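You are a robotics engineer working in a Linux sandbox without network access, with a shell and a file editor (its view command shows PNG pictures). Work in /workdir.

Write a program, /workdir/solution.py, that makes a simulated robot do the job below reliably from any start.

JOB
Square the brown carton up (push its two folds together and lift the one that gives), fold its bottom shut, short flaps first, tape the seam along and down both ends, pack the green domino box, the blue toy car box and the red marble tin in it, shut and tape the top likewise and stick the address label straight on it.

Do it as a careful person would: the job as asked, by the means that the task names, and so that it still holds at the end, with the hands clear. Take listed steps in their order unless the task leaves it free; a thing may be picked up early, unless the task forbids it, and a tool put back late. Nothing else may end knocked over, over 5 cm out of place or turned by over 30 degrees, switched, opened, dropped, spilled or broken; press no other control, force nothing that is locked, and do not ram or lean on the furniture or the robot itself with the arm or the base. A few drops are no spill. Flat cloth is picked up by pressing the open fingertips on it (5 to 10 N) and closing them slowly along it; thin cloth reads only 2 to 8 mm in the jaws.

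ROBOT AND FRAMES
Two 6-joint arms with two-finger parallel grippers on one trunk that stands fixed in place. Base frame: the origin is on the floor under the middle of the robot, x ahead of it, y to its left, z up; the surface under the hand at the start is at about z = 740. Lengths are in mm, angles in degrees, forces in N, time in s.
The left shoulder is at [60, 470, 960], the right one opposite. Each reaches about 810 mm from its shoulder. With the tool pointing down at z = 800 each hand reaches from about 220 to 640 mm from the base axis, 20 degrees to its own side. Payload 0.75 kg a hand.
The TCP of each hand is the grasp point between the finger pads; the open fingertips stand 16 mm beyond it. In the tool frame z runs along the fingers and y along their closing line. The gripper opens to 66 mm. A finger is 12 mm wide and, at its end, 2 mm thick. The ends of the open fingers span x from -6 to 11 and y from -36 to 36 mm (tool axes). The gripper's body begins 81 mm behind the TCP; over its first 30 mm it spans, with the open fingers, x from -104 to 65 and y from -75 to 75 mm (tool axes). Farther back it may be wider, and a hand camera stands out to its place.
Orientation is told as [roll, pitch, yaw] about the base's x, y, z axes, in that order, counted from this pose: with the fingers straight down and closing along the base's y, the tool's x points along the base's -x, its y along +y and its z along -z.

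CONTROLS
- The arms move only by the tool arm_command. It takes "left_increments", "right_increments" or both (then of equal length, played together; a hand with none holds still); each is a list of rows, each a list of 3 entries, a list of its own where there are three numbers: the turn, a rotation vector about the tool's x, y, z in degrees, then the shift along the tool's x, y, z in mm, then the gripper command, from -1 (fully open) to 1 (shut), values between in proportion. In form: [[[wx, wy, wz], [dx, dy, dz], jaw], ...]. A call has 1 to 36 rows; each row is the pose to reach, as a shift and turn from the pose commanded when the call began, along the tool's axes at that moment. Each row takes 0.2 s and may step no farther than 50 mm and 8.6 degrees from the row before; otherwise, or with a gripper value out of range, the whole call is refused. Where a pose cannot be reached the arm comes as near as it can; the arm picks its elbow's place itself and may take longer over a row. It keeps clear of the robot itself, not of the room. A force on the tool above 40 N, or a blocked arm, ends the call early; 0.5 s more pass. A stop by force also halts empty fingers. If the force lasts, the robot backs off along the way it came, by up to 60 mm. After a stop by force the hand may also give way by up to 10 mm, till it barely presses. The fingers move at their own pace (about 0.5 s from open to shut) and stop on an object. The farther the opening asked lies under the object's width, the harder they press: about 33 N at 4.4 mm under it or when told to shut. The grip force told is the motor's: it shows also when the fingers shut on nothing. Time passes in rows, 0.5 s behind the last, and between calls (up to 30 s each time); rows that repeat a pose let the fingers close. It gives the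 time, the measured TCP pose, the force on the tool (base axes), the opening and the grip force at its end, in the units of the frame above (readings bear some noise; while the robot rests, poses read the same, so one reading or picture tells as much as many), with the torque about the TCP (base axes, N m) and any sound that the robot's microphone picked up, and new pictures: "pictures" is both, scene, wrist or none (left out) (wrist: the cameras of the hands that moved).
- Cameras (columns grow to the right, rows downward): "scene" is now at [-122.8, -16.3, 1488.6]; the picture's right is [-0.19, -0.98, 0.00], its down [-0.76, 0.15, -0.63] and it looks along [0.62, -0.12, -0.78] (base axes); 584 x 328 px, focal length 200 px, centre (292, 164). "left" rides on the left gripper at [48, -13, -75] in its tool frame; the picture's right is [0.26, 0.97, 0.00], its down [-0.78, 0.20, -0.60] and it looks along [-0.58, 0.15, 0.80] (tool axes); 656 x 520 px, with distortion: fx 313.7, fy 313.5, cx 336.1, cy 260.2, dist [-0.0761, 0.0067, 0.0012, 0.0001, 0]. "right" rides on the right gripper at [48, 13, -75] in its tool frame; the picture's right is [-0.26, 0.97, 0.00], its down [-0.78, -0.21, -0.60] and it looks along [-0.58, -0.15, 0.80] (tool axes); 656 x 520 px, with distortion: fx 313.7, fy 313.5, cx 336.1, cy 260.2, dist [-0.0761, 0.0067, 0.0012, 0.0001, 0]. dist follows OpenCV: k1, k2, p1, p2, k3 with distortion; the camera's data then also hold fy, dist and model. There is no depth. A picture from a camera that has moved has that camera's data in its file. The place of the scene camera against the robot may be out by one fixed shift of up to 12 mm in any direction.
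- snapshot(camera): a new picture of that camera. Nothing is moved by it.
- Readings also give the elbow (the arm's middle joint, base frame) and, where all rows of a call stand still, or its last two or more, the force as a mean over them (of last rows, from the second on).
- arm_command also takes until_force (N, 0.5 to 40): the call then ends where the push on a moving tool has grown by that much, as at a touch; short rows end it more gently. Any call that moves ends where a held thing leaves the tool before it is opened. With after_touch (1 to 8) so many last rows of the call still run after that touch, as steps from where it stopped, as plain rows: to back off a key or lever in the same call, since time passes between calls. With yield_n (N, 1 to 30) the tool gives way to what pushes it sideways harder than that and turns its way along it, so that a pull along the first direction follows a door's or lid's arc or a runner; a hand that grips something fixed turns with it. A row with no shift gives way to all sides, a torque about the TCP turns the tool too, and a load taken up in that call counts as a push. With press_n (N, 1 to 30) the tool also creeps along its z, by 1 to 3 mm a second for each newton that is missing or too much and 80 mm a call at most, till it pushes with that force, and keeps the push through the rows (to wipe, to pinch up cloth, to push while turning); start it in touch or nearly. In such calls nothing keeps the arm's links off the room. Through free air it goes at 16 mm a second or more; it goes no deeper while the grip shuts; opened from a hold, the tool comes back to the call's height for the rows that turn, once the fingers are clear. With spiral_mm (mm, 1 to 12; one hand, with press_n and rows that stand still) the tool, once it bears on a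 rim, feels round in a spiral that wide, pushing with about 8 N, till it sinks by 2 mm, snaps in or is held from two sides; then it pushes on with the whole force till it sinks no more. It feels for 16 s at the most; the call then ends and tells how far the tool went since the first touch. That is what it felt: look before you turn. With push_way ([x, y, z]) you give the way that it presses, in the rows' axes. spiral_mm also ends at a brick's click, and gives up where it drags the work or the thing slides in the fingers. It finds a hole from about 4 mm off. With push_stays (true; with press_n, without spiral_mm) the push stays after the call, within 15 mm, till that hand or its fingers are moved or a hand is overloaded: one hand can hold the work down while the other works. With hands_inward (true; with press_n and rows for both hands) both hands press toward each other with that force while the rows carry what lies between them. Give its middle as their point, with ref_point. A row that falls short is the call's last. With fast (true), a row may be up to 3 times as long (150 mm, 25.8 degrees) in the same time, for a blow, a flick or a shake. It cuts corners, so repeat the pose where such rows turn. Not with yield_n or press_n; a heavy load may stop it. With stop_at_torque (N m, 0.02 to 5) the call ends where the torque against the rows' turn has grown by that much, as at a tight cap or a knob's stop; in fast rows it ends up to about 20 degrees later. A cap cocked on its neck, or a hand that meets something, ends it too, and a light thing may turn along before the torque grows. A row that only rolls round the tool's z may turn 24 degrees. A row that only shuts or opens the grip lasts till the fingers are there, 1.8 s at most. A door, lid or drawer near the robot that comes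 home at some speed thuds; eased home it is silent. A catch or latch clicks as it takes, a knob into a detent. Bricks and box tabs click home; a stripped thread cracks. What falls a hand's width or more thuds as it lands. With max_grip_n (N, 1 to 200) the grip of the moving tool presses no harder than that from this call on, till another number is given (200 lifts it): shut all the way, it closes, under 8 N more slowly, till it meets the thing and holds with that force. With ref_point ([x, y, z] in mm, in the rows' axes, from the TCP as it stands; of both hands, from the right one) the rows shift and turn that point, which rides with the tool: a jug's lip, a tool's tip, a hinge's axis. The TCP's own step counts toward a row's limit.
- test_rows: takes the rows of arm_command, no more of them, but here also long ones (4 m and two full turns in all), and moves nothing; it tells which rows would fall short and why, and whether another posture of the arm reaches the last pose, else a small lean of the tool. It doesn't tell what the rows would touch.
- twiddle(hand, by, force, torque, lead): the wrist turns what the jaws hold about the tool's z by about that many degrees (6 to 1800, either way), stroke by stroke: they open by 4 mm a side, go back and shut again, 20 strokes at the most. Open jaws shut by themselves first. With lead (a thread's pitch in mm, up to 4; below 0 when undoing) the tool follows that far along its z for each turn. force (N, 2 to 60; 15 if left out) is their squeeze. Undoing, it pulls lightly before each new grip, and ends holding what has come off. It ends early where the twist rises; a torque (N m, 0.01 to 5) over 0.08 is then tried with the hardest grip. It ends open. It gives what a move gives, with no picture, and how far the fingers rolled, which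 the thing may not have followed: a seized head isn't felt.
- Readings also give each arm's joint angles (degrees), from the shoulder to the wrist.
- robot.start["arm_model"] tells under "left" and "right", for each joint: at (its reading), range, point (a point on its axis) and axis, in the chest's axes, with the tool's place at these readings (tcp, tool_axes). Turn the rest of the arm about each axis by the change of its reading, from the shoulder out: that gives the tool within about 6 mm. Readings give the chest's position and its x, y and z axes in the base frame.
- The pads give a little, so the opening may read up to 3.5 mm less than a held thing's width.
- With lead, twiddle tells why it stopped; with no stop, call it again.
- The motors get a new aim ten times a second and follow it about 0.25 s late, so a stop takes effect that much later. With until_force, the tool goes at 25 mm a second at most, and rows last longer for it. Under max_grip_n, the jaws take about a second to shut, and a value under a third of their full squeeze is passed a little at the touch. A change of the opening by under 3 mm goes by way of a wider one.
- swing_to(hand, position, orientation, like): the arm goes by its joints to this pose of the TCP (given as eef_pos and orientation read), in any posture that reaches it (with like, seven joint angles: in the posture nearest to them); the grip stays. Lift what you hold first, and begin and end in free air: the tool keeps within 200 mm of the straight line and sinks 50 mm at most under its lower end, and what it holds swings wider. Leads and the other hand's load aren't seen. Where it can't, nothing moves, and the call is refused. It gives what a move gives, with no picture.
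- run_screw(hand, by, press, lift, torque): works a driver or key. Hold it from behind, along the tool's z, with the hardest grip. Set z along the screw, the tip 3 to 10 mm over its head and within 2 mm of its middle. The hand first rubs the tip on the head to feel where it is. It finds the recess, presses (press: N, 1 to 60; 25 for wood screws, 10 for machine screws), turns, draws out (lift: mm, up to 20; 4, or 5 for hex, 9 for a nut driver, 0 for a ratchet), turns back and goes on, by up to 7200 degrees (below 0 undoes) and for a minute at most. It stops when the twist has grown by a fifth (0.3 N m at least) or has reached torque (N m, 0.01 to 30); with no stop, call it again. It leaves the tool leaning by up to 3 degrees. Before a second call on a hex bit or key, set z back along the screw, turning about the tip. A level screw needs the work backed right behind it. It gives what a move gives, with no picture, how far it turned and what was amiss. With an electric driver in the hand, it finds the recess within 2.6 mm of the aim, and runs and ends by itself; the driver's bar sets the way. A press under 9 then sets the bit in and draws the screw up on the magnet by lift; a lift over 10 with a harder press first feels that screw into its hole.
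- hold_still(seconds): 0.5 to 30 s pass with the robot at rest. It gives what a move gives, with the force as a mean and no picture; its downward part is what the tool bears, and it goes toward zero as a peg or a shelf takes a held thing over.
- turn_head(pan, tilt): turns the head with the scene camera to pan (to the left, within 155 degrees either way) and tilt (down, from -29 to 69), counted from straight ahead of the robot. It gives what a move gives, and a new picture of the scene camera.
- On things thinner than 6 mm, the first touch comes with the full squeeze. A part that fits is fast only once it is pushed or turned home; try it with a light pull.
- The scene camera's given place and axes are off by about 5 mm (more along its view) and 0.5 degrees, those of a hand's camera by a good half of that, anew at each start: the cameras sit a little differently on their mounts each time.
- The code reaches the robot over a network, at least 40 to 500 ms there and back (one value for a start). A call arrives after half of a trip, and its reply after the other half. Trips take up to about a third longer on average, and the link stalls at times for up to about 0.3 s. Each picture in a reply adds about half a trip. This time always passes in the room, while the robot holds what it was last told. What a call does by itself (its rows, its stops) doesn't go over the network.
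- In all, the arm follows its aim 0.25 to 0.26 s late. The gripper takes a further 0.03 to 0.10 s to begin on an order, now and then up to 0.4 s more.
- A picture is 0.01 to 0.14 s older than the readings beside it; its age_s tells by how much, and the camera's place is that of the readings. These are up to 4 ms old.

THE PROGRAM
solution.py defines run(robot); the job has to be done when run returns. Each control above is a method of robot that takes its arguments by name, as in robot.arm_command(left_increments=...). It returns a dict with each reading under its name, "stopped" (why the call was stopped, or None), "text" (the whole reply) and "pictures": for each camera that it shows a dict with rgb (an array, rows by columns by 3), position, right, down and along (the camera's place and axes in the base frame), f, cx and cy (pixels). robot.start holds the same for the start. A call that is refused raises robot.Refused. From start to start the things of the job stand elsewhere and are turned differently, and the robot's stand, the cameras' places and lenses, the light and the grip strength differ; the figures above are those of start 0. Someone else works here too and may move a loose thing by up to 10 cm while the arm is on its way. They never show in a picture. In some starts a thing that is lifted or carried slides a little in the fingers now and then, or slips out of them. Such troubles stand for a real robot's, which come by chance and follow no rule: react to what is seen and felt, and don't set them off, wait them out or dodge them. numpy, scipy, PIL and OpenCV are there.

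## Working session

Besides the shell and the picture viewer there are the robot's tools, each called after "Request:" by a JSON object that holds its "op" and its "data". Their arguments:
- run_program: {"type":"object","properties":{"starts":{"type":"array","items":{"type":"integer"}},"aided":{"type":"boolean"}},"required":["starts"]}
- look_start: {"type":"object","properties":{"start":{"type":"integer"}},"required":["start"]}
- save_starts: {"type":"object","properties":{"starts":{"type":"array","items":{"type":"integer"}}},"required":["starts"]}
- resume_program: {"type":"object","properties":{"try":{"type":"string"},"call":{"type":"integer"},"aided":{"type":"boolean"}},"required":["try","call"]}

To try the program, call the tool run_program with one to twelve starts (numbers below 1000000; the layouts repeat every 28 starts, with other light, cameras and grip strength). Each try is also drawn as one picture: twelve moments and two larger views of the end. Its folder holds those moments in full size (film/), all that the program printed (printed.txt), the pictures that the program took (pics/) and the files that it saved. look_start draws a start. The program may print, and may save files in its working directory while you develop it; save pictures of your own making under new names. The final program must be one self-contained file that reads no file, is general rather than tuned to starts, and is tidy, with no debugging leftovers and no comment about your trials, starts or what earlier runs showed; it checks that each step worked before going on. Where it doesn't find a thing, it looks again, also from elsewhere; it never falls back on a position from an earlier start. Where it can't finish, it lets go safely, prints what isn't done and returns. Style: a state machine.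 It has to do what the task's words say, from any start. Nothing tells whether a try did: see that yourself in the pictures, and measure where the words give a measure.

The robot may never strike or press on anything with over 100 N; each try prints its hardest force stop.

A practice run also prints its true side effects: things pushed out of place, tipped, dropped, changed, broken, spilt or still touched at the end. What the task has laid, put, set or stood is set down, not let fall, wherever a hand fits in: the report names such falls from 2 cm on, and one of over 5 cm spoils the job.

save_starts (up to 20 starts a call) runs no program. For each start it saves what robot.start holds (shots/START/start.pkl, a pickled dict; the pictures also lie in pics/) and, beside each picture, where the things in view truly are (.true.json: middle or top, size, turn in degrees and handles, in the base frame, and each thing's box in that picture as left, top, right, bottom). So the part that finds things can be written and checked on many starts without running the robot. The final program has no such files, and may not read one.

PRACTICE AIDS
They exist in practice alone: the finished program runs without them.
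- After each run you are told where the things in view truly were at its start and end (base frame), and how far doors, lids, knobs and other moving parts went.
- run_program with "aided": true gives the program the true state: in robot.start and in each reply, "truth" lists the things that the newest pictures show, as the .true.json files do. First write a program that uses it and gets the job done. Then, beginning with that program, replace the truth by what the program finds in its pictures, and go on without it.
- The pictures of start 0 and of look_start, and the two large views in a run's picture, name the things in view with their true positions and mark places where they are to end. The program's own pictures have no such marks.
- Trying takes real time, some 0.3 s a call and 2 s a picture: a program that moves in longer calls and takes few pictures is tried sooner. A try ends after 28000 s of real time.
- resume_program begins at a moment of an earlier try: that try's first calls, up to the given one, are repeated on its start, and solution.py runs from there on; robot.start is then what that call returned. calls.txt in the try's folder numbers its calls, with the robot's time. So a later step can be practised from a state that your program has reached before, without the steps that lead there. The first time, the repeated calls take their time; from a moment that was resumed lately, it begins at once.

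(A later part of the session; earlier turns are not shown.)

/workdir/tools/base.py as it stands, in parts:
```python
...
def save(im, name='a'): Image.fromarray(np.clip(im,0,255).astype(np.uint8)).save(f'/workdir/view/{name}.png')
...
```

View /workdir/view/a.png

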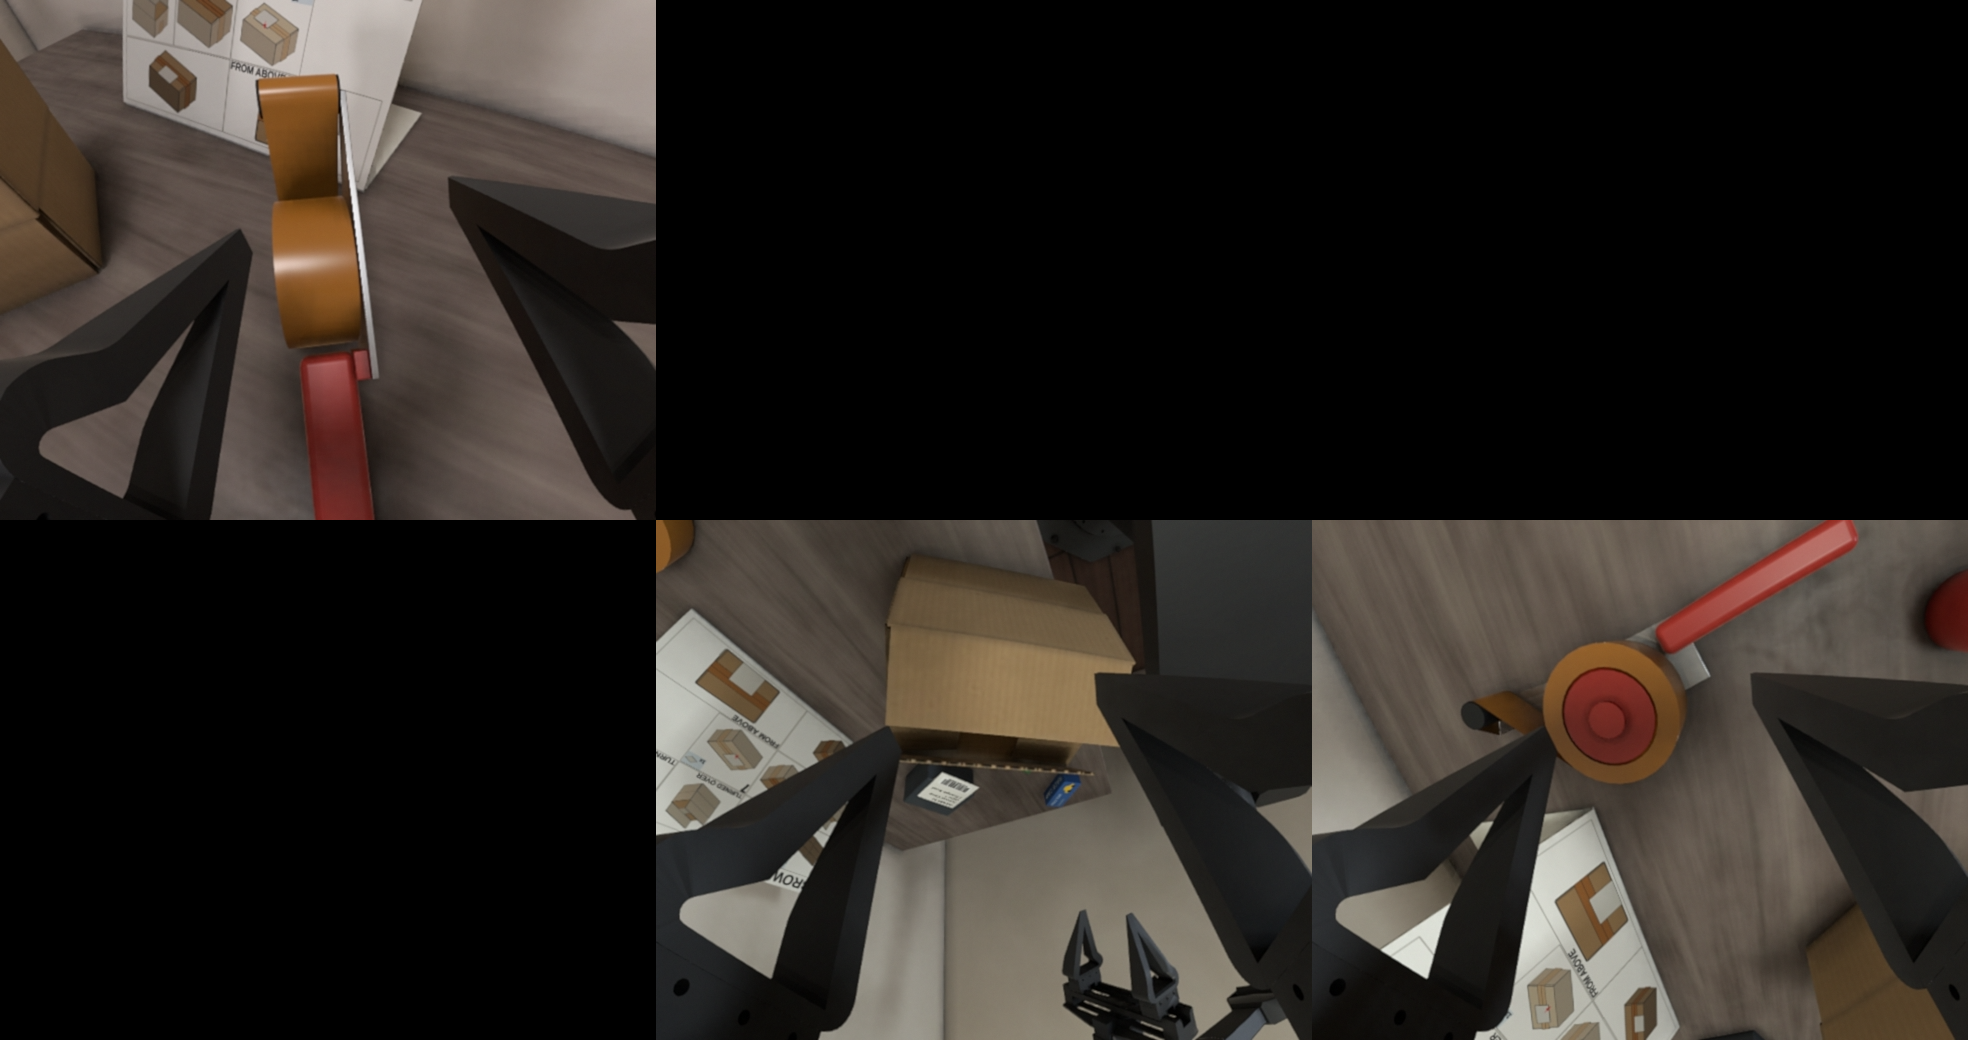

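```bash
cd /workdir && python3 - <<'E'
from PIL import Image
fs=['runs/098_start24/pics/257_right.png','runs/098_start24/pics/245_scene.png','runs/098_start24/pics/259_right.png','runs/098_start10/pics/211_right.png','runs/098_start10/pics/216_right.png','runs/098_start10/pics/221_right.png']
out=Image.new('RGB',(656*3,1040))
for i,f in enumerate(fs): out.paste(Image.open(f),(656*(i%3),520*(i//3)))
out.save('view/a.png')
E
```

```text
(no output)
```

View /workdir/view/a.png

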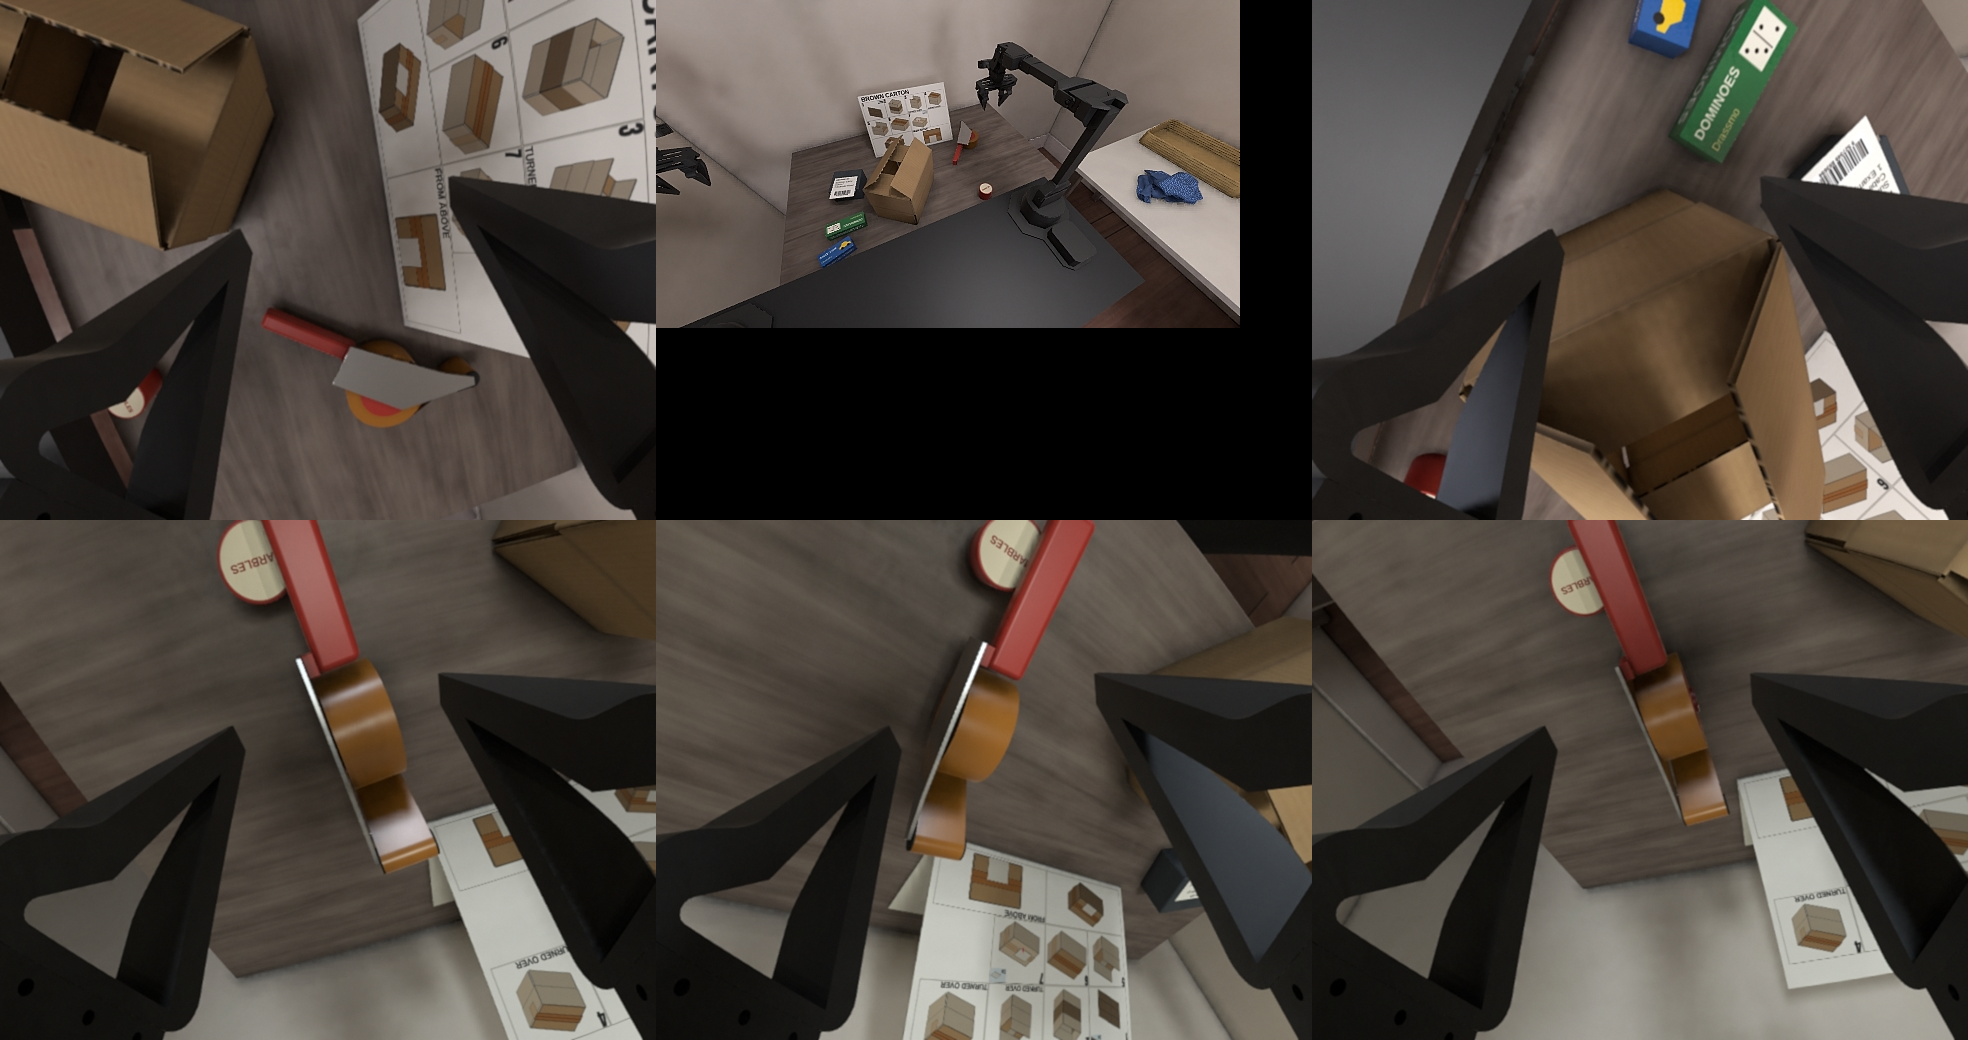

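```bash
cd /workdir && cat src/f_things.py src/g_bench.py
```

```text
# ---------------------------------------------------------------- the things, and finding them in pictures

LENGTH, WIDTH, HEIGHT = 240.0, 170.0, 101.0             # of the carton's walls
CARD, FLAP = 3.5, 86.0                                  # the thickness of its card, and the depth of its flaps
END, FLANK = LENGTH / 2 + CARD, WIDTH / 2 + CARD        # from its middle to the outside of its walls
FLAT = 2.0                                              # the angle between its walls as it comes
BOTTOM_UP, UPRIGHT = 187.0, 103.0                       # height of the long flaps' creases, in the two ways it stands
ROLLER, ROLLER_RADIUS = V(143, -49, 29), 11.5           # in the tape gun's frame
GUN_WEIGHT = 3.5
DOMINO_BOX, CAR_BOX = (140, 50, 36), (110, 45, 40)
LABEL, LABEL_ASIDE = (92.0, 100.0), 33.0                # it goes beside the seam, as the instruction card shows
TAPE_TAIL = 45.0                                        # how far the roller goes down a wall


def box(length, width, low, high):
    return lattice((-length / 2, length / 2), (-width / 2, width / 2), (low, high))


def drum(x, y, radius, low, high):
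    return np.array([(x + radius * cosd(a), y + radius * sind(a), z) for a in range(0, 360, 15) for z in (low, high)])


def cuboid(length, width, height):
    return [box(length, width, 0, height)]


def tin():
    return [drum(0, 0, 27.5, 0, 52)]


def label():
    """The label as it sticks out of its feeder."""
    return [box(*LABEL, 75, 75.2)]


def lying_carton(angle):
    """The open tube on its long wall, from flat (0) to square (90). The frame is under that wall's middle."""
    rise = V(WIDTH * cosd(angle), 0, WIDTH * sind(angle) - 2.5 * cosd(angle))
    near, far = V(-LENGTH / 2, 0, CARD), V(LENGTH / 2, 0, CARD)
    folds = [near, far, far + rise, near + rise]
    parts = []
    for a, b, inset in zip(folds, folds[1:] + folds[:1], (3, 5, 3, 5)):
        wall = Pose((a + b) / 2, axes(np.cross(b - a, (0, -1, 0)), x=b - a))
        parts += [wall.at(box(norm(b - a), HEIGHT, 0, CARD)),
                  wall.at(box(norm(b - a) - 2 * inset, HEIGHT + 2 * FLAP, 0, CARD))]
    return parts


def standing_carton(crease, skew, near, far, right, left):
    """The carton on end, with the angles of its upper flaps. The frame is under its middle, x from near to far."""
    shear = np.array([[1, sind(skew), 0], [0, cosd(skew), 0], [0, 0, 1]])
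    parts = [box(2 * END, 2 * FLANK, 0, crease - 3)]
    for yaw, out, span, height, angle in ((180, END, WIDTH, crease - 4, near), (0, END, WIDTH, crease - 4, far),
                                          (-90, FLANK, LENGTH, crease, right), (90, FLANK, LENGTH, crease, left)):
        hinge = Pose((0, 0, 0), Rz(yaw)) @ Pose((out - CARD / 2, 0, height), Ry(-angle))
        parts.append(hinge.at(box(CARD, span - 2, -2, FLAP)))
    return [part @ shear.T for part in parts]


def tape_gun():
    """Handle, roll, the tape on its way to the roller, and the roller, with the gun lying on its side."""
    return [lattice((-152, -25), (-27, -7), (14, 44)), drum(38.5, 9.5, 53, 4, 56),
            np.vstack([lattice((80,), (40, 42), (5, 53)), lattice((130, 132), (-53,), (5, 53))]),
            drum(*ROLLER[:2], ROLLER_RADIUS, 5, 53)]


# A way for a thing to lie: what it then reads in the fingers, its roll about its length, and the pose of its shape.
Lie = namedtuple("Lie", "width roll frame", defaults=(0, 0, ORIGIN))
GUN_LIES = [Lie(width, roll, Pose((0, 0, height), Ry(pitch) @ Rx(roll))) for width, roll, pitch, height
            in ((22, 0, 0, 0), (44, -90, -20, 49), (44, -90, 45, 87), (44, 90, -7, 45), (22, -180, 0, 58))]
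DOMINO_LIES = Lie(49), Lie(35, 90, Pose((0, 18, 25), Rx(90)))


class Thing:
    """Something with a pose and perhaps angles. Its shape is a list of convex parts in its own frame.

    It keeps the first of its lies till it has fallen. unseen are points of it that do not show in its colours,
    and yaws are the ways it may be turned.
    """

    def __init__(self, name, shape, colours, print_colours=(), angles=(), lies=(Lie(),), unseen=(),
                 yaws=range(0, 360, 15)):
        self.name, self.shape, self.colours, self.print_colours = name, shape, colours, print_colours
        self.lies, self.unseen, self.yaws = lies, np.reshape(unseen, (-1, 3)), yaws
        self.pose, self.angles, self.lie, self.has_fallen = None, V(*angles), lies[0], False

    @property
    def points(self):
        return self.lie.frame.at(np.vstack(self.shape(*self.angles)))

    @property
    def bulk(self):
        return np.vstack([self.points, self.lie.frame.at(self.unseen)])

    @property
    def middle(self):
        return self.pose.at((self.points.min(0) + self.points.max(0)) / 2)

    def parts(self, change=None):
        pose, angles = (self.pose, self.angles) if change is None else self.changed(change)
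        return [(pose @ self.lie.frame).at(part) for part in self.shape(*angles)]

    def changed(self, change):
        return self.pose @ Pose(change[3:6], turn(change[:3])), self.angles + change[6:]

    def room_taken(self):
        """Convex parts for the arms to avoid. A hollow thing counts as filled."""
        parts = self.shape(*self.angles)
        parts = [self.points] if len(self.angles) else parts + [self.unseen] * (len(self.unseen) > 0)
        return [(self.pose @ self.lie.frame).at(part) for part in parts]

    def evidence(self, camera, others):
        """Where the picture has the thing's colours, and how much each pixel counts."""
        colours = camera.colours
        counts = camera.clear * colours["lit"] * (1 - cv2.dilate(camera.silhouette(others), np.ones((7, 7), np.uint8)))
        found = np.maximum.reduce([colours[name] for name in self.colours])
        found = cv2.morphologyEx(found, cv2.MORPH_CLOSE, np.ones((5, 5), np.uint8))
        for name in self.print_colours:
            counts = counts * (1 - cv2.dilate(colours[name], np.ones((3, 3), np.uint8)))
        if self.print_colours and not len(self.angles):
            sure = (found * camera.clear > 0.7).astype(np.uint8)
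            for outline in cv2.findContours(sure, cv2.RETR_EXTERNAL, cv2.CHAIN_APPROX_SIMPLE)[0]:
                cv2.fillConvexPoly(found, cv2.convexHull(outline), 1)
        return found, counts


Match = namedtuple("Match", "quality seen")


def on_table(shift, spin, *angles):
    """How far each unknown of a fit may be from its guess, for a thing that stands on a level."""
    return V(0, 0, spin, shift, shift, 0, *angles)


def fit(thing, cameras, spread, others=(), coarsest=16):
    """Move the thing till its outline matches the pictures; others are parts to blank out.

    Gives how well the outline matches (1 is perfect), and how much of it shows.
    """
    points = thing.pose.at(thing.points)
    radius = np.linalg.norm(points - points.mean(0), axis=1).max()
    lever = np.concatenate([np.full(3, 57.3 / radius), np.ones(3), np.full(len(thing.angles), 0.6)])
    windows = []
    for camera in cameras:
        scale = camera.f / norm(points.mean(0) - camera.pose.p)
        left, top, wide, high = cv2.boundingRect(camera.silhouette(thing.parts()))
        pad = int(scale * (20 + 4 * coarsest))
        crop = np.s_[max(top - pad, 0):top + high + pad, max(left - pad, 0):left + wide + pad]
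        if min(wide, high) > 2:
            windows.append((camera, crop, scale, *(layer[crop] for layer in thing.evidence(camera, others))))
    if not windows:
        return Match(0.0, 0.0)

    def misfit(change, cell):
        parts, result = thing.parts(change), []
        for camera, crop, scale, found, counts in windows:
            residual = (camera.silhouette(parts)[crop] - found) * counts
            size = np.maximum(np.round(V(*found.shape[::-1]) / (cell * scale)), 2).astype(int)
            coarse = cv2.GaussianBlur(cv2.resize(residual, tuple(size), interpolation=cv2.INTER_AREA), None, 0.8)
            result.append(coarse.ravel() * np.sqrt(0.15 * cell**3 * min(scale, 1) ** 2))
        return np.concatenate(result)

    change = np.zeros(len(spread))
    for cell in [c for c in (32, 16, 8, 4, 2) if c <= coarsest]:
        free = np.flatnonzero(spread > (np.arange(len(spread)) >= 6) * (cell > 4) * cell * 0.45)
        prior = np.diag(spread[free] ** -2.0)
        for _ in range(6):
            probes = np.diag(lever * max(cell / 2, 1.5))[free]
            slope = np.array([(misfit(change + p, cell) - misfit(change - p, cell)) / (2 * p.sum()) for p in probes])
            normal = slope @ slope.T + prior
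            step = -np.linalg.solve(normal, slope @ misfit(change, cell) + prior @ change[free])
            size = np.abs(step / lever[free]).max() / cell
            change[free] += step / max(size / 1.5, 1)
            if size < 0.15:
                break
    thing.pose, thing.angles = thing.changed(change)
    tally = np.zeros((2, 3))
    for camera, crop, scale, found, counts in windows:
        mask = camera.silhouette(thing.parts())[crop]
        for side, region in enumerate((mask, 1 - mask)):
            depth = cv2.distanceTransform(region, cv2.DIST_L2, 3)
            band = (depth > 1 + scale) & (depth < 3 + 6 * scale)
            tally[side] += (found * counts)[band].sum(), counts[band].sum(), band.sum()
    inside, outside = tally[:, 0] / np.maximum(tally[:, 1], 30)
    return Match(inside - outside, tally[0, 1] / max(tally[0, 2], 1))


def search(thing, camera, others=(), level=TABLE):
    """Look for the thing anywhere on the table in one picture, and leave it at the best place."""
    found, counts = thing.evidence(camera, others)
    top = level + thing.points[:, 2].max()
    table = camera.silhouette([lattice((215, 740), (-640, 500), (TABLE, top))])
    gain = ((2 * found - 1) * counts).astype(np.float32)
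    likely = ((found * counts > 0.4) * table).astype(np.uint8)
    blobs = cv2.morphologyEx(likely, cv2.MORPH_CLOSE, np.ones((5, 5), np.uint8))
    _, _, stats, centres = cv2.connectedComponentsWithStats(blobs)
    middle = thing.points.mean(0)

    def placed(pixel, yaw):
        return Pose(camera.on_level(pixel, level + middle[2]) - Rz(yaw) @ middle, Rz(yaw))

    def best_near(pixel, yaw):
        """Slide the outline over the picture, to where it covers the most."""
        thing.pose = placed(pixel, yaw)
        mask = camera.silhouette(thing.parts()).astype(np.float32)
        left, upper, wide, high = cv2.boundingRect(mask.astype(np.uint8))
        if min(wide, high) < 2:
            return 0.0, thing.pose
        reach = max(wide, high) // 3
        around = np.pad(gain, reach)[upper:upper + high + 2 * reach, left:left + wide + 2 * reach]
        covered = cv2.matchTemplate(around, mask[upper:upper + high, left:left + wide], cv2.TM_CCORR)
        _, worth, _, best = cv2.minMaxLoc(covered)
        return worth, placed(pixel + best - reach, yaw)

    results = [(0.0, Match(0.0, 0.0), thing.pose)]
    for blob in np.argsort(-stats[1:, cv2.CC_STAT_AREA])[:6] + 1:
        guesses = [best_near(centres[blob], yaw) for yaw in thing.yaws]
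        worth, thing.pose = max(guesses, key=lambda guess: guess[0])
        if worth > 0.2 * camera.silhouette(thing.parts()).sum():
            match = fit(thing, [camera], on_table(40, 30, *0 * thing.angles), others)
            results.append((match.quality * np.sqrt(match.seen), match, thing.pose))
    _, match, thing.pose = max(results, key=lambda result: result[0])
    return match

# ---------------------------------------------------------------- looking, picking up and putting down

PARK = V(0, 0, 90, 0, 85, 0)
NO_PUSH = np.zeros(3)
TABLE_LEFT = 415        # the table reaches at least this far to the left


def slant(lean, x, y):
    """The direction that leans from straight down toward (x, y)."""
    return V(x * sind(lean), y * sind(lean), -cosd(lean))


def hand(frame, tips, pointing, x):
    """The tool pose with the fingertips at a point of a frame, and the tool's z and x along its directions."""
    return frame @ Pose(tips, axes(pointing, x=V(*x))).shifted(0, 0, -16)


def place(x, y, yaw):
    return Pose((x, y, TABLE), Rz(yaw))


class Bench(Rig):
    """The robot with its skills for any loose thing."""

    def __init__(self, robot):
        super().__init__(robot)
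        self.edge = NEAREST_EDGE        # how far ahead the table begins
        self.taken_at = None            # joint angles at which the thing in the hand was picked up

    @property
    def free_arms(self):
        return [arm for arm in self.arms if not arm.push.any()]

    def park(self, *arms):
        for arm in arms or self.free_arms:
            self.travel(arm, PARK, jaw=None if arm.held else OPEN)

    def view(self, arm, target, offset):
        self.point_camera(arm, target, offset)
        return self.picture(arm)

    def point_camera(self, arm, target, offset):
        """Bring a hand camera to about that offset from the target, with the target clear of the fingers."""
        obstacles = self.obstacles(arm)
        home = unit(SHOULDER[arm.side] + V(150, 0, 250) - target - offset)
        for eye in target + offset + np.outer((0, 35, 70, 110, 160), home):
            options = []
            for spin in range(0, 360, 15):
                camera = Pose(eye, axes(target - eye, x=V(0, 1, 0.01)) @ Rz(spin) @ Rx(-18))
                options += [q for q in postures(arm.side, camera @ arm.mount.inv())[:1] if slack(q) > 6 and q[4] > 18]
            options.sort(key=lambda q: joint_length(q, V(*q[:3], 0, 70, 0)) + 0.5 * joint_length(q, arm.q_goal))
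            for q in options:
                if clearance(arm, q, obstacles) > 30:
                    return self.travel(arm, q, jaw=None if arm.held else OPEN)
        raise Trouble("the %s camera cannot get a view" % arm.side)

    def in_the_way(self, thing):
        """Parts of other things that could be taken for this one."""
        alike = set(thing.colours + ["orange"] * ("brown" in thing.colours))
        return [part for other in self.things if other.pose and other is not thing and alike & set(other.colours)
                for part in other.parts()]

    def confirm(self, thing, cameras, spread, **options):
        """Fit the thing to pictures. If they do not bear that out, it is left as it was."""
        return self.confirm_best(thing, cameras, [(thing.angles, spread)], **options)

    def confirm_best(self, thing, cameras, guesses, seen=0.3, coarsest=16):
        """The same from several guesses, each of them angles and a spread."""
        before, results = thing.pose, [(0.6, thing.pose, thing.angles)]
        for angles, spread in guesses:
            thing.pose, thing.angles = before, angles
            match = fit(thing, cameras, spread, self.in_the_way(thing), coarsest)
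            results.append((match.quality * (match.seen >= seen), thing.pose, thing.angles))
        _, thing.pose, thing.angles = max(results, key=lambda result: result[0])
        return thing.pose is not before

    def spot(self, thing, camera):
        """Search one picture for the thing. If it is not there, it is left as it was."""
        before, results = thing.pose, [(0.6, thing.pose, thing.lie)]
        for lie in thing.lies if thing.has_fallen else thing.lies[:1]:
            thing.lie = lie
            match = search(thing, camera, self.in_the_way(thing))
            results.append((match.quality * (match.seen >= 0.45), thing.pose, lie))
        _, thing.pose, thing.lie = max(results, key=lambda result: result[0])
        return thing.pose is not before

    def find(self, thing, scene=None):
        """Search the whole table: from the head, and then from both hands at several places."""
        if scene is None:
            self.park()
        if self.spot(thing, scene or self.picture()):
            return
        for arm, x, y in ((self.left, 450, 230), (self.right, 450, -400), (self.left, 450, -30),
                          (self.right, 600, -150), (self.left, 300, 200), (self.right, 300, -300)):
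            if arm in self.free_arms:
                if self.spot(thing, self.view(arm, V(x, y, TABLE), V(-60, 60 * SIDE[arm.side], 430))):
                    return
                self.park(arm)
        raise Trouble("the %s is not to be found" % thing.name)

    def locate(self, thing, arm):
        """Measure a small thing's pose from close by, and those of its neighbours."""
        if not thing.pose:
            self.find(thing)
        for offset in (V(-60, 20, 240), V(-40, 90, 260), V(-130, -30, 280)):
            camera = self.view(arm, thing.middle, offset * V(1, SIDE[arm.side], 1))
            if thing.has_fallen and thing.lies[1:]:
                self.spot(thing, camera)
            if self.confirm(thing, [camera], on_table(20, 15), seen=0.6):
                for other in self.standing(thing):
                    if not len(other.angles) and norm(other.middle - thing.middle) < 200:
                        self.confirm(other, [camera], on_table(12, 8), seen=0.7)
                return
            self.find(thing)
        raise Trouble("the %s is not clear to see" % thing.name)

    def has_moved(self, thing, camera, by):
        """Whether a new picture shows that the thing is not where it was measured."""
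        before, spread, others = thing.pose, on_table(by, 0.6 * by, *0 * thing.angles), self.in_the_way(thing)
        unmoved, match = (fit(thing, [camera], spread, others, coarsest) for coarsest in (0, 16))
        shift = np.linalg.norm(thing.pose.at(thing.points) - before.at(thing.points), axis=1).max()
        if shift < by or match.quality < max(0.6, unmoved.quality + 0.05):
            thing.pose = before
        return match.seen > 0.15 and (thing.pose is not before or max(match.quality, unmoved.quality) < 0.45)

    def room(self, stages, solids):
        """The least clearance over poses of the hands; far below zero if one is out of reach."""
        least = 1e3
        for arm in stages[0]:
            try:
                q = self.posture_for(arm, [stage[arm] for stage in stages])
            except OutOfReach:
                return -1e3
            for stage in stages:
                q = nearest_posture(arm.side, stage[arm], q)
                least = min(least, clearance(arm, q, solids), 1.5 * abs(q[4]), 5 * slack(q), 35 * arm.reserve(q))
        return least

    def roomiest(self, options, stages_of, thing, enough=15.0, table=False):
        """The first option whose poses at a thing have room enough, or else the first with about the most."""
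        rooms, solids = [], Solids(self.surroundings(thing, table=table))
        for option in options:
            rooms.append((self.room(stages_of(option), solids), option))
            if rooms[-1][0] >= enough:
                return option
        best = max(room for room, _ in rooms)
        return next(option for room, option in rooms if room > best - 2)

    def pick_up(self, arm, thing, grasps, opening, weight, skews=()):
        """Take a thing by the best of some grasps, which are tool poses in its frame.

        Where room is short the hand may come askew to a narrow handle, which the closing fingers then turn.
        A thing that allows of no skews is drawn out first.
        """
        def tool(grasp, skew):
            return thing.pose @ grasp.turned(skew * UP, grasp.p)

        options, lie = [(grasp, skew) for skew in (0, *skews) for grasp in grasps], thing.lie
        for attempt in range(6):
            self.locate(thing, arm)
            if thing.lie is not lie:
                raise Trouble("the %s lies on another side" % thing.name)
            grasp, skew = self.roomiest(options, lambda option: [{arm: tool(*option)}], thing, enough=12)
            neighbours = Solids(self.surroundings(thing, table=False))
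            if not skews and self.room([{arm: tool(grasp, 0)}], neighbours) < 8 - 2 * attempt:
                self.draw_out(arm, thing, grasps)
                continue
            q = self.posture_for(arm, [tool(grasp, skew)])
            self.travel(arm, raised(arm.side, q, 70))
            self.glide(arm, [raised(arm.side, q, thing.points[:, 2].max() + 16 - grasp.at(0, 0, 16)[2])], step=15)
            self.settle(arm, within=1.5)
            if not self.has_moved(thing, self.picture(arm), 6):
                self.glide(arm, [q], step=6, jaws={arm: [jaw_for(opening)]})
                self.settle(arm, within=2)
                if arm.blocked:
                    options.append(options.pop(options.index((grasp, skew))))
                else:
                    self.grip({arm: SHUT})
                    if abs(arm.gap - lie.width) < 5:
                        break
                    self.grip({arm: jaw_for(opening)})
            self.rise(arm, 70)
        else:
            raise Trouble("the %s could not be picked up" % thing.name)
        off = tool(grasp, skew).local(arm.pose.p) * V(1, 0, 1)
        arm.held, arm.hold, self.taken_at = thing, grasp.shifted(*off).inv(), arm.q
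        self.rise(arm, 20, step=5, push={arm: weight * UP})
        solids = Solids(self.surroundings(table=False))
        ways = [[raised(arm.side, arm.q_goal, rise, aside) for rise in (4, 20, 35, 50)]
                for aside in sorted(product((0, -14, 14, -28, 28), repeat=2), key=norm)]
        self.glide(arm, max(ways, key=lambda way: min(12, *(clearance(arm, q, solids) for q in way))))

    def free_slides(self, thing):
        """Shifts over the table, the shortest first, that bring a thing too close neither to another nor to an edge."""
        points = thing.pose.at(lattice(*np.linspace(thing.points.min(0), thing.points.max(0), 6).T))
        off_table = [lattice((0, self.edge), (-900, 900), (0, 900)), lattice((0, 900), (TABLE_LEFT, 900), (0, 900))]
        parts = [Solids([part]) for part in self.surroundings(thing, table=False) + off_table]
        margins = [min(part.distance(points).min() - 1, 10) for part in parts]
        for shift in sorted(lattice(range(-120, 121, 15), range(-180, 181, 15), (0,)), key=norm):
            swept = np.linspace(points, points + shift, 5).reshape(-1, 3)
            if all(part.distance(swept).min() > margin for part, margin in zip(parts, margins)):
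                yield shift

    def draw_out(self, arm, thing, grasps):
        """Slide a thing, with the fingertips pressed on its top, to where the hand has room for one of these grasps."""
        options = ((shift, thing.pose @ grasp) for shift in self.free_slides(thing) for grasp in grasps)
        shift, _ = self.roomiest(options, lambda option: [{arm: option[1] + option[0]}], thing, enough=22)
        top = Pose(thing.pose.at(0, 0, thing.points[:, 2].max()))
        touches = [hand(top, (0, 0, 0), slant(lean, cosd(way), sind(way)), (cosd(yaw), sind(yaw), 0))
                   for lean in (10, 25) for way in range(0, 360, 90) for yaw in range(0, 360, 45)]
        touch = self.roomiest(touches, lambda touch: [{arm: touch + by} for by in (60 * UP, 0, shift)], thing)
        self.travel(arm, touch + 60 * UP, touch, touch + shift, jaw=SHUT)
        self.move({arm: touch + 14 * UP}, step=12)
        self.drag(arm, touch, shift)
        self.move({arm: arm.goal + 60 * UP}, step=10, push={arm: NO_PUSH})
        thing.pose += shift

    def drag(self, arm, touch, shift):
        """From just above, press the fingertips on a thing and slide it."""
        self.settle(arm, within=1.5)
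        self.move({arm: touch}, step=5)
        self.bear_down(arm, 8)
        self.move({arm: arm.goal + shift * (1 + 5 / max(norm(shift), 5))}, step=6, hold=2)

    def rise(self, arm, by, step=15, **options):
        self.glide(arm, [raised(arm.side, arm.q_goal, by)], step=step, **options)

    def check_hold(self, arm, *viewers):
        """See whether the thing has slid or turned in the fingers, and allow for that."""
        thing = arm.held
        if arm.has_lost:
            raise Trouble("the %s has slipped out of the hand" % thing.name)
        if self.confirm(thing, [self.picture(viewer) for viewer in viewers], V(0, 10, 0, 10, 0, 6)):
            arm.hold = arm.pose.inv() @ thing.pose

    def let_go(self, arm):
        thing, arm.held = arm.held, None
        thing.pose = place(*thing.pose.p[:2], thing.pose.yaw)
        self.grip({arm: jaw_for(arm.gap + 12)})

    def set_down(self, arm, q):
        self.travel(arm, raised(arm.side, q, 70))
        self.rise(arm, -56)
        self.settle(arm)
        self.rise(arm, -15, step=3, push={arm: NO_PUSH})
        self.let_go(arm)

    def put_back(self, arm):
        self.set_down(arm, self.taken_at)
        self.rise(arm, 80)

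    def back_off(self):
        """Stop pushing, put down what is held, and get the hands clear."""
        for arm in self.arms:
            if arm.has_lost:
                arm.held.pose, arm.held.has_fallen, arm.held = None, True, None
            if clearance(arm, arm.q, self.obstacles(arm)) < 25:
                if not arm.held and arm.gap < 30:
                    self.grip({arm: jaw_for(min(arm.gap + 20, 36))})
                away = arm.goal.shifted(0, 0, -25)
                self.move({arm: [within_reach(arm.side, away + z * UP) for z in (5, 60)]}, step=10, push={arm: NO_PUSH})
        for arm in self.arms:
            if arm.held:
                self.put_back(arm)
        self.park()
```

```bash
cd /workdir && sed -n 1,130p src/h_job.py; echo ......; sed -n 440,610p src/h_job.py; cat src/y_run.py
```

```text
# ---------------------------------------------------------------- the job

ALL_LOOSE_THINGS = lattice((0, 1000), (-800, 800), (0, 825))
FOLD_SPOTS = 0, 15, -15, 30, -30    # where along a fold a hand may take it
MOST_TRIES = {"inspect": 30, "recover": 10, "hold_shut": 8, "fetch_gun": 8, "tape": 8, "check_tape": 8}

# By the roll that a fallen tape gun lies at: where the hand takes it, and how far it rolls it.
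RIGHTING = {-180: ((-43, -17, 38), 78), -90: ((-37, -15, 22), 55), 90: ((-37, -17, 22), -44)}

# How a thing goes into the carton: the hand's lean and its grip along the thing, the thing's place along the
# carton, and its sideways tilt on entering, landing and leaving. The tilt keeps the wide gripper between the flaps.
# All goes to the near end, so that the far flap can be folded right in.
Packing = namedtuple("Packing", "thing arm lean grip along entering landing leaving")


class Job(Bench):
    """The state machine. Each state acts, checks what came of it, and gives the next state."""

    def __init__(self, robot):
        super().__init__(robot)
        self.carton = Thing("carton", lying_carton, ["brown"], angles=[FLAT])
        self.gun = Thing("tape gun", tape_gun, ["red", "orange"], lies=GUN_LIES,
                         unseen=np.vstack([drum(*ROLLER[:2], 13, 0, 58), lattice((-10,), (-40, 0), (5, 53))]))
        self.label = Thing("label", label, ["white"], yaws=range(-130, -45, 10),
                           unseen=np.vstack([lattice((-60, 60), (-27, 92), (0, 75)), box(*LABEL, 55, 75)]))
        dominoes = Thing("domino box", partial(cuboid, *DOMINO_BOX), ["green"], ["white"], lies=DOMINO_LIES)
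        car = Thing("toy car box", partial(cuboid, *CAR_BOX), ["blue"], ["white", "yellow"], lies=[Lie(41)])
        marbles = Thing("marble tin", tin, ["red", "white"], lies=[Lie(55)])
        self.things = [self.carton, self.gun, dominoes, car, self.label, marbles]
        self.to_pack = [Packing(dominoes, self.left, 15, 18, -32, -25, -25, -31),
                        Packing(car, self.left, 20, 15, -12, 14, 3, 6),
                        Packing(marbles, self.right, -22, 0, -88, 24, 24, 27)]
        self.carton.yaws = self.label.yaws
        self.doubts = [20]                  # how far the carton's angles may be from what is expected
        self.crease = BOTTOM_UP
        self.folding_place = None           # where both hands reach the carton's ends from above
        self.work_place = None              # where they reach its long walls, and inside
        self.ends_down = False              # whether the upper short flaps have been folded right in
        self.taped = False                  # whether tape has been seen on the upper seam
        self.trouble = None                 # what last went wrong
        self.after_trouble = "calibrate"    # the state to go on from after recovering
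        self.attempt = 0                    # how often the present step has been tried before

    # ------------------------------------------------------------ getting to know the cell

    def calibrate(self):
        self.fences = [ALL_LOOSE_THINGS, instruction_card(NEAREST_EDGE)]
        self.park()
        views = [View(self.picture(), None, None)]
        for arm in self.arms:
            for q in CALIBRATION_VIEWS:
                self.travel(arm, q)
                views.append(View(self.picture(arm), arm, arm.q))
            self.park(arm)
        shared = adjust_bundle(self, views)
        for owner, arm in ((self, None), (self.left, self.left), (self.right, self.right)):
            cameras = [view.camera for view in views if view.arm is arm]
            owner.table_colour = table_colour(cameras)
            for camera in cameras:
                camera.table_colour = owner.table_colour
        level(self, [view.camera for view in views[1:]])
        if np.sum(shared[1:] < 15) > 4:
            raise Trouble("the cameras share too little to be calibrated")
        self.after_trouble = "survey"
        return "survey"

    def survey(self):
        scene = self.picture()
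        for thing in self.things:
            self.find(thing, scene)
        self.edge = table_edge(scene)
        self.fences = [instruction_card(self.edge)]
        ahead = np.clip(self.edge + 95, 388, 412)
        self.folding_place, self.work_place = place(ahead, -60, -90), place(ahead, -70, -40)
        self.after_trouble = "inspect"
        return "inspect"

    # ------------------------------------------------------------ watching the carton

    def inspect(self):
        """Look at the carton, and choose the step that it is ready for."""
        self.look_at_carton()
        if self.carton.shape is lying_carton:
            return "stand_up" if self.carton.angles[0] > 82 else "square" if self.carton.angles[0] > 5 else "make_room"
        near, far, right, left = self.carton.angles[1:]
        self.ends_down &= min(near, far) > 30
        if self.ends_down:
            self.carton.angles[1:3], self.doubts[1:3] = 95, (0, 0)
        out_of_reach, self.trouble = isinstance(self.trouble, OutOfReach), None
        if max(np.divide(self.carton.pose.gap(self.place), (24, 6))) > (0.4 if out_of_reach else 1):
            return "shift"
        if self.taped:
            return "turn_over" if self.crease == BOTTOM_UP else "stick_label"
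        if self.crease == UPRIGHT and self.to_pack:
            return "pack"
        if self.ends_down and min(right, left) > 28:
            return "check_tape" if min(right, left) > 75 else "hold_shut"
        if self.crease == BOTTOM_UP:
            return "fold_sides" if self.ends_down else "fold_bottom_ends"
        return "fold_sides" if self.ends_down and right > 28 else "close_gap"

    @property
    def place(self):
        return self.folding_place if self.crease == BOTTOM_UP and not self.ends_down else self.work_place

    def expect(self, pose, *angles):
        self.carton.pose, self.carton.angles = pose, V(*angles)

    def look_at_carton(self):
        """Measure the carton's pose and angles from both sides. Long flaps that were flat may have sprung up."""
        carton = self.carton
        for offset in (V(-80, 230, 330), V(-30, 180, 380), V(-140, 260, 300)):
            for arm in sorted(self.arms, key=lambda arm: norm(arm.tips - carton.middle)):
                self.point_camera(arm, carton.middle, offset * V(1, SIDE[arm.side], 1))
            cameras = [self.picture(arm) for arm in (self.left, self.right, None)]
            guesses = [(carton.angles, on_table(25, 12, *self.doubts))]
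            if 90 in carton.angles[3:]:
                flat = V(*carton.angles[:3], 90, 90), on_table(25, 12, 2, 0, 0, 0, 0)
                sprung = np.minimum(carton.angles, (90, 95, 95, 48, 48)), on_table(25, 12, 2, 0, 0, 20, 20)
                guesses = [flat] if self.taped else [flat, sprung]
            if self.confirm_best(carton, cameras, guesses, coarsest=32):
                return
            carton.yaws = carton.pose.yaw + np.arange(-80, 81, 10)
            self.find(carton)
        raise Trouble("the carton is not as expected")

    def approach(self, stages, jaw):
        """Bring hands to the first of the stages that they are to pass, and see that the carton has stayed put."""
        for arm in stages[0]:
......
        self.grip({left: OPEN})
        self.move({left: left.goal.shifted(0, 0, -85)}, step=12, push={left: NO_PUSH})
        self.fold_second(left, -60)
        self.release_long(-60)
        return "inspect"

    # ------------------------------------------------------------ taping

    def hold_shut(self):
        """The right hand presses its long flap flat, and the left one takes both over, astride the seam."""
        left, right = self.arms

        def astride(across, rise, lean):
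            return hand(self.carton.pose, (-65, across, self.crease + rise), slant(lean, 1, 0), (-1, 0, 0))

        self.locate(self.gun, right)
        if self.gun.lie.roll:
            return "right_gun"
        self.fold_long([right], 30)
        self.travel(left, astride(16, 100, 25), astride(0, 0, 34), jaw=OPEN)
        self.settle(left)
        self.move({left: [astride(16, 45, 30), astride(0, 4, 34)]}, step=8, push={left: -8 * UP})
        self.press({left: -22 * UP}, rows=4)
        self.move({right: right.goal.shifted(0, 0, -70)}, step=12, push={right: NO_PUSH})
        self.carton.angles[3:] = 90
        from_above = self.view(right, self.carton.pose.at(30, 0, self.crease), 220 * UP)
        if not self.confirm(self.carton, [from_above], on_table(12, 6, 0, 0, 0, 0, 0)):
            raise Trouble("the carton's top is not clear to see")
        if self.carton.pose.local(left.tips)[2] > self.crease + 16:
            raise Trouble("the flaps are not held down")
        return "fetch_gun"

    def right_gun(self):
        """Let the gun down on a free spot, rolled so far that it settles a quarter turn nearer its proper side."""
        right, gun = self.right, self.gun
        point, roll = RIGHTING[gun.lie.roll]
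        grasps = [gun.lie.frame @ Pose(point, Rx(-gun.lie.roll) @ axes(slant(lean, 1, 0), x=V(way, 0, 0)))
                  for lean in (38, 20, 0) for way in (1, -1)]
        self.pick_up(right, gun, grasps, 66, GUN_WEIGHT, (6, -6, 12, -12))
        rolled = Pose((0, 0, 0), Rx(gun.lie.roll + roll)) @ (right.hold @ gun.lie.frame).inv()
        rolled -= rolled.at(right.load)[:, 2].min() * UP
        way_out = [rolled.turned((-t * roll, 0, 0), rolled.p) - V(25 * t, 0, 0) for t in np.linspace(0, 1, 6)]
        spot = self.roomiest([place(*at) for at in product((560, 600, 520), (-400, -350, -450), (0, -20, 20, -40))],
                             lambda spot: [{right: spot @ pose} for pose in way_out], gun, enough=30)
        way_out = [spot @ pose for pose in way_out]
        self.set_down(right, self.posture_for(right, way_out))
        self.grip({right: OPEN})
        self.move({right: way_out}, spin=5)
        self.rise(right, 90)
        gun.pose = None
        return "inspect"

    def gun_at(self, along, height, pitch, across=0):
        """The right tool's pose that has the gun's roller at that place by the carton, square to the nearest wall.

        At the near wall the hand comes right behind the roller, or the push would turn the gun in the fingers.
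        """
        near = along < -END
        yaw = 3 * near - self.carton.angles[0] * (abs(along) > END)
        roller = Pose((along, across + 5 * near, height), Rz(yaw) @ Ry(pitch) @ Rx(90))
        return self.carton.pose @ roller @ Pose(-ROLLER) @ self.right.hold.inv()

    def fetch_gun(self):
        """Pick the gun up. Its weight turns it in the fingers, so set its angle against the carton's wall."""
        right = self.right

        def grasp(lean):
            return Pose((-38, -17, 19), axes(slant(lean, 1, 0), x=V(1, 0, 0)))

        def by_wall(away, rise=0):
            return self.gun_at(80, self.crease - 30 + rise, 105, -FLANK - ROLLER[2] - away)

        self.pick_up(right, self.gun, [grasp(42), grasp(36)], 44, GUN_WEIGHT, (6, -6, 12, -12, 18, -18))
        self.travel(right, by_wall(55), by_wall(0))
        right.hold = grasp(32).inv()
        self.move({right: by_wall(0)}, step=10, spin=3)
        self.move({right: [by_wall(25), by_wall(25, 70)]})
        return "tape"

    def tape(self):
        """Roll tape up the far wall, along the seam and down the near wall, and cut it by pitching the gun."""
        left, right, carton, tool = self.left, self.right, self.carton.pose, self.gun_at
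        top, wall = self.crease + CARD / 2, END + ROLLER_RADIUS
        foot, riding = top - TAPE_TAIL, top + ROLLER_RADIUS

        def roll(along, height, pitch, push_along, push_up, **options):
            """Take the roller there while it pushes. Gives where it has got to."""
            push = carton.R @ V(push_along, 0, push_up + GUN_WEIGHT)
            brace = carton.R @ V(-0.7 * push_along * (abs(along) > END), 0, left.push[2])
            self.move({right: tool(along, height, pitch), left: left.goal}, push={right: push, left: brace},
                      **{"step": 6, "spin": 4, **options})
            return carton.local(self.gun.pose.at(ROLLER))[::2]

        def up_far_wall(pitch):
            return [{right: tool(wall + 20, foot, pitch)}, {right: tool(wall, top + 25, pitch)}]

        def down_near_wall(pitch):
            return [{right: tool(-wall - 12, top - depth, pitch + depth / 3)} for depth in (0, 33)]

        way = ((wall, top + 40, 90), (wall + 20, top, 120), (0, top, 90), (-wall, top, 38), (-wall, foot, 28))
        self.travel(right, *(tool(*stop) for stop in way))
        self.check_hold(right, left, None)
        steep = self.roomiest((135, 130, 125, 120), up_far_wall, self.carton, enough=10, table=True)
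        shallow = self.roomiest(range(6, 31, 4), down_near_wall, self.carton, enough=10, table=True)
        self.move({right: [tool(wall + 24, top + 15, 105), tool(wall + 20, foot + 20, steep - 5)]})
        snug = right.gap
        for force in (10, 13, 16):
            roll(wall + 14, foot + 8, steep, 0, 0, step=20)
            self.settle(right, within=1.5)
            self.sounds.clear()
            roll(wall, foot + 8, steep, 0, 0)
            far, _ = roll(wall, foot + 8, steep, -force, 0, hold=2)
            far, _ = roll(far, top, steep, -force, 3)
            if "rip" in self.sounds:
                break
            roll(wall + 14, top, steep, 0, 0)
        else:
            raise Trouble("the tape does not take")
        for above in riding + np.arange(2, 45, 6):
            # The push prises the fingers apart, and the roller trails below its reading by that.
            if roll(far - 1, above, steep, -6, 3)[1] - 5 - 6.5 * (right.gap - snug) > riding - 3:
                roll(END - 6, above - 5, 118, -3, 0)
                along, height = roll(END - 12, riding + 1, 110, -3, -7)
                if along < END - 11 and height > top - 3:
                    break
        else:
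            raise Trouble("the roller does not get over the edge")
        _, height = roll(80, riding, 100, -3, -9)
        roll(28, height, 95, -3, -9)
        self.hold_aside()
        roll(-60, height, 78, -3, -10)
        roll(-wall - 10, height, 66, -2, -10)
        self.sounds.clear()
        for force in (13, 16, 19):
            # The roller springs off the edge, and the tape goes on only from near where it last stuck.
            roll(-wall - 12, top, shallow, 0, 0, step=12, spin=6)
            self.settle(right, within=3)
            roll(-wall, top - 3, shallow, force - 1, 0, hold=1)
            near, _ = roll(-wall, top - 18, shallow + 6, force, 0)
            roll(near, top - 33, shallow + 11, force, 0, hold=1)
            roll(near, foot + 3, 40, force, 0, spin=3)
            roll(near, foot - 4, 56, force - 1, 0, spin=2)
            roll(-wall - 24, foot, 55, 0, 0)
            if "snap" in self.sounds:
                break
        self.move({right: tool(-wall - 34, top + 60, 55)})
        self.press({left: NO_PUSH}, rows=2)
        self.move({left: left.goal.shifted(0, 0, -80)})
        self.put_back(right)
        return "inspect"

    def hold_aside(self):
        """Move the left hand out of the gun's way, and let it hold the carton from beside the tape."""
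        left, toward = self.left, V(cosd(50), -sind(50), 0)
        beside = hand(self.carton.pose, (-30, 69, self.crease + 4), slant(42, *toward[:2]), -toward)
        self.press({left: NO_PUSH}, rows=2)
        self.move({left: left.goal + 25 * UP}, jaws={left: [SHUT]})
        self.move({left: [beside + 23 * UP, beside]})
        self.press({left: -22 * UP})

    def check_tape(self):
        """All along the seam and down both walls, the tape's colour has to stand out from the card beside it."""
        carton, top = self.carton.pose, self.crease + CARD / 2
        middle, sides = range(-12, 13, 3), [y for y in range(-66, 67, 3) if abs(y) > 44]
        for end in (-1, 1):
            camera = self.view(self.right, carton.at(end * END, 0, top - 10), carton.R @ V(90 * end, -70, 160))
            for along, depth in [(along, 0) for along in range(0, 109, 12)] + [(END, depth) for depth in (12, 21, 30)]:
                tape, card = (camera.warmth(carton.at(lattice((end * along,), ys, (top - depth,))))
                              for ys in (middle, sides))
                if tape < card + 0.25:
                    return "hold_shut"

    # ------------------------------------------------------------ running the states

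    def recover(self):
        self.back_off()
        if self.crease == UPRIGHT and self.to_pack and not self.to_pack[0].thing.pose:
            return "check_packed"
        return self.after_trouble

    def not_done(self):
        """The parts of the job that are still open."""
        bottom_up = self.crease == BOTTOM_UP
        parts = [("squaring the carton", self.carton.shape is lying_carton),
                 ("shutting and taping its bottom", bottom_up and not self.taped),
                 *(("packing the " + packing.thing.name, True) for packing in self.to_pack),
                 ("shutting and taping its top", bottom_up or not self.taped), ("sticking the label on", True)]
        return ", ".join(name for name, is_open in parts if is_open)

    def work(self, state):
        """Go from state to state till the job is done, or till a step has been tried too often."""
        visits = Counter()
        troubles = Trouble, self.robot.Refused, ValueError, cv2.error      # the last two where a picture is of no use
        while state != "done":
            step = state, self.crease, len(self.to_pack)
            self.attempt, visits[step] = visits[step], visits[step] + 1
            if self.attempt >= MOST_TRIES.get(state, 5):
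                with suppress(*troubles):
                    self.back_off()
                print("Not done:", self.not_done())
                return
            try:
                state = getattr(self, state)()
            except troubles as trouble:
                print("%s: %s" % (state, trouble))
                state, self.trouble = "recover", trouble


def run(robot):
    Job(robot).work("calibrate")
```

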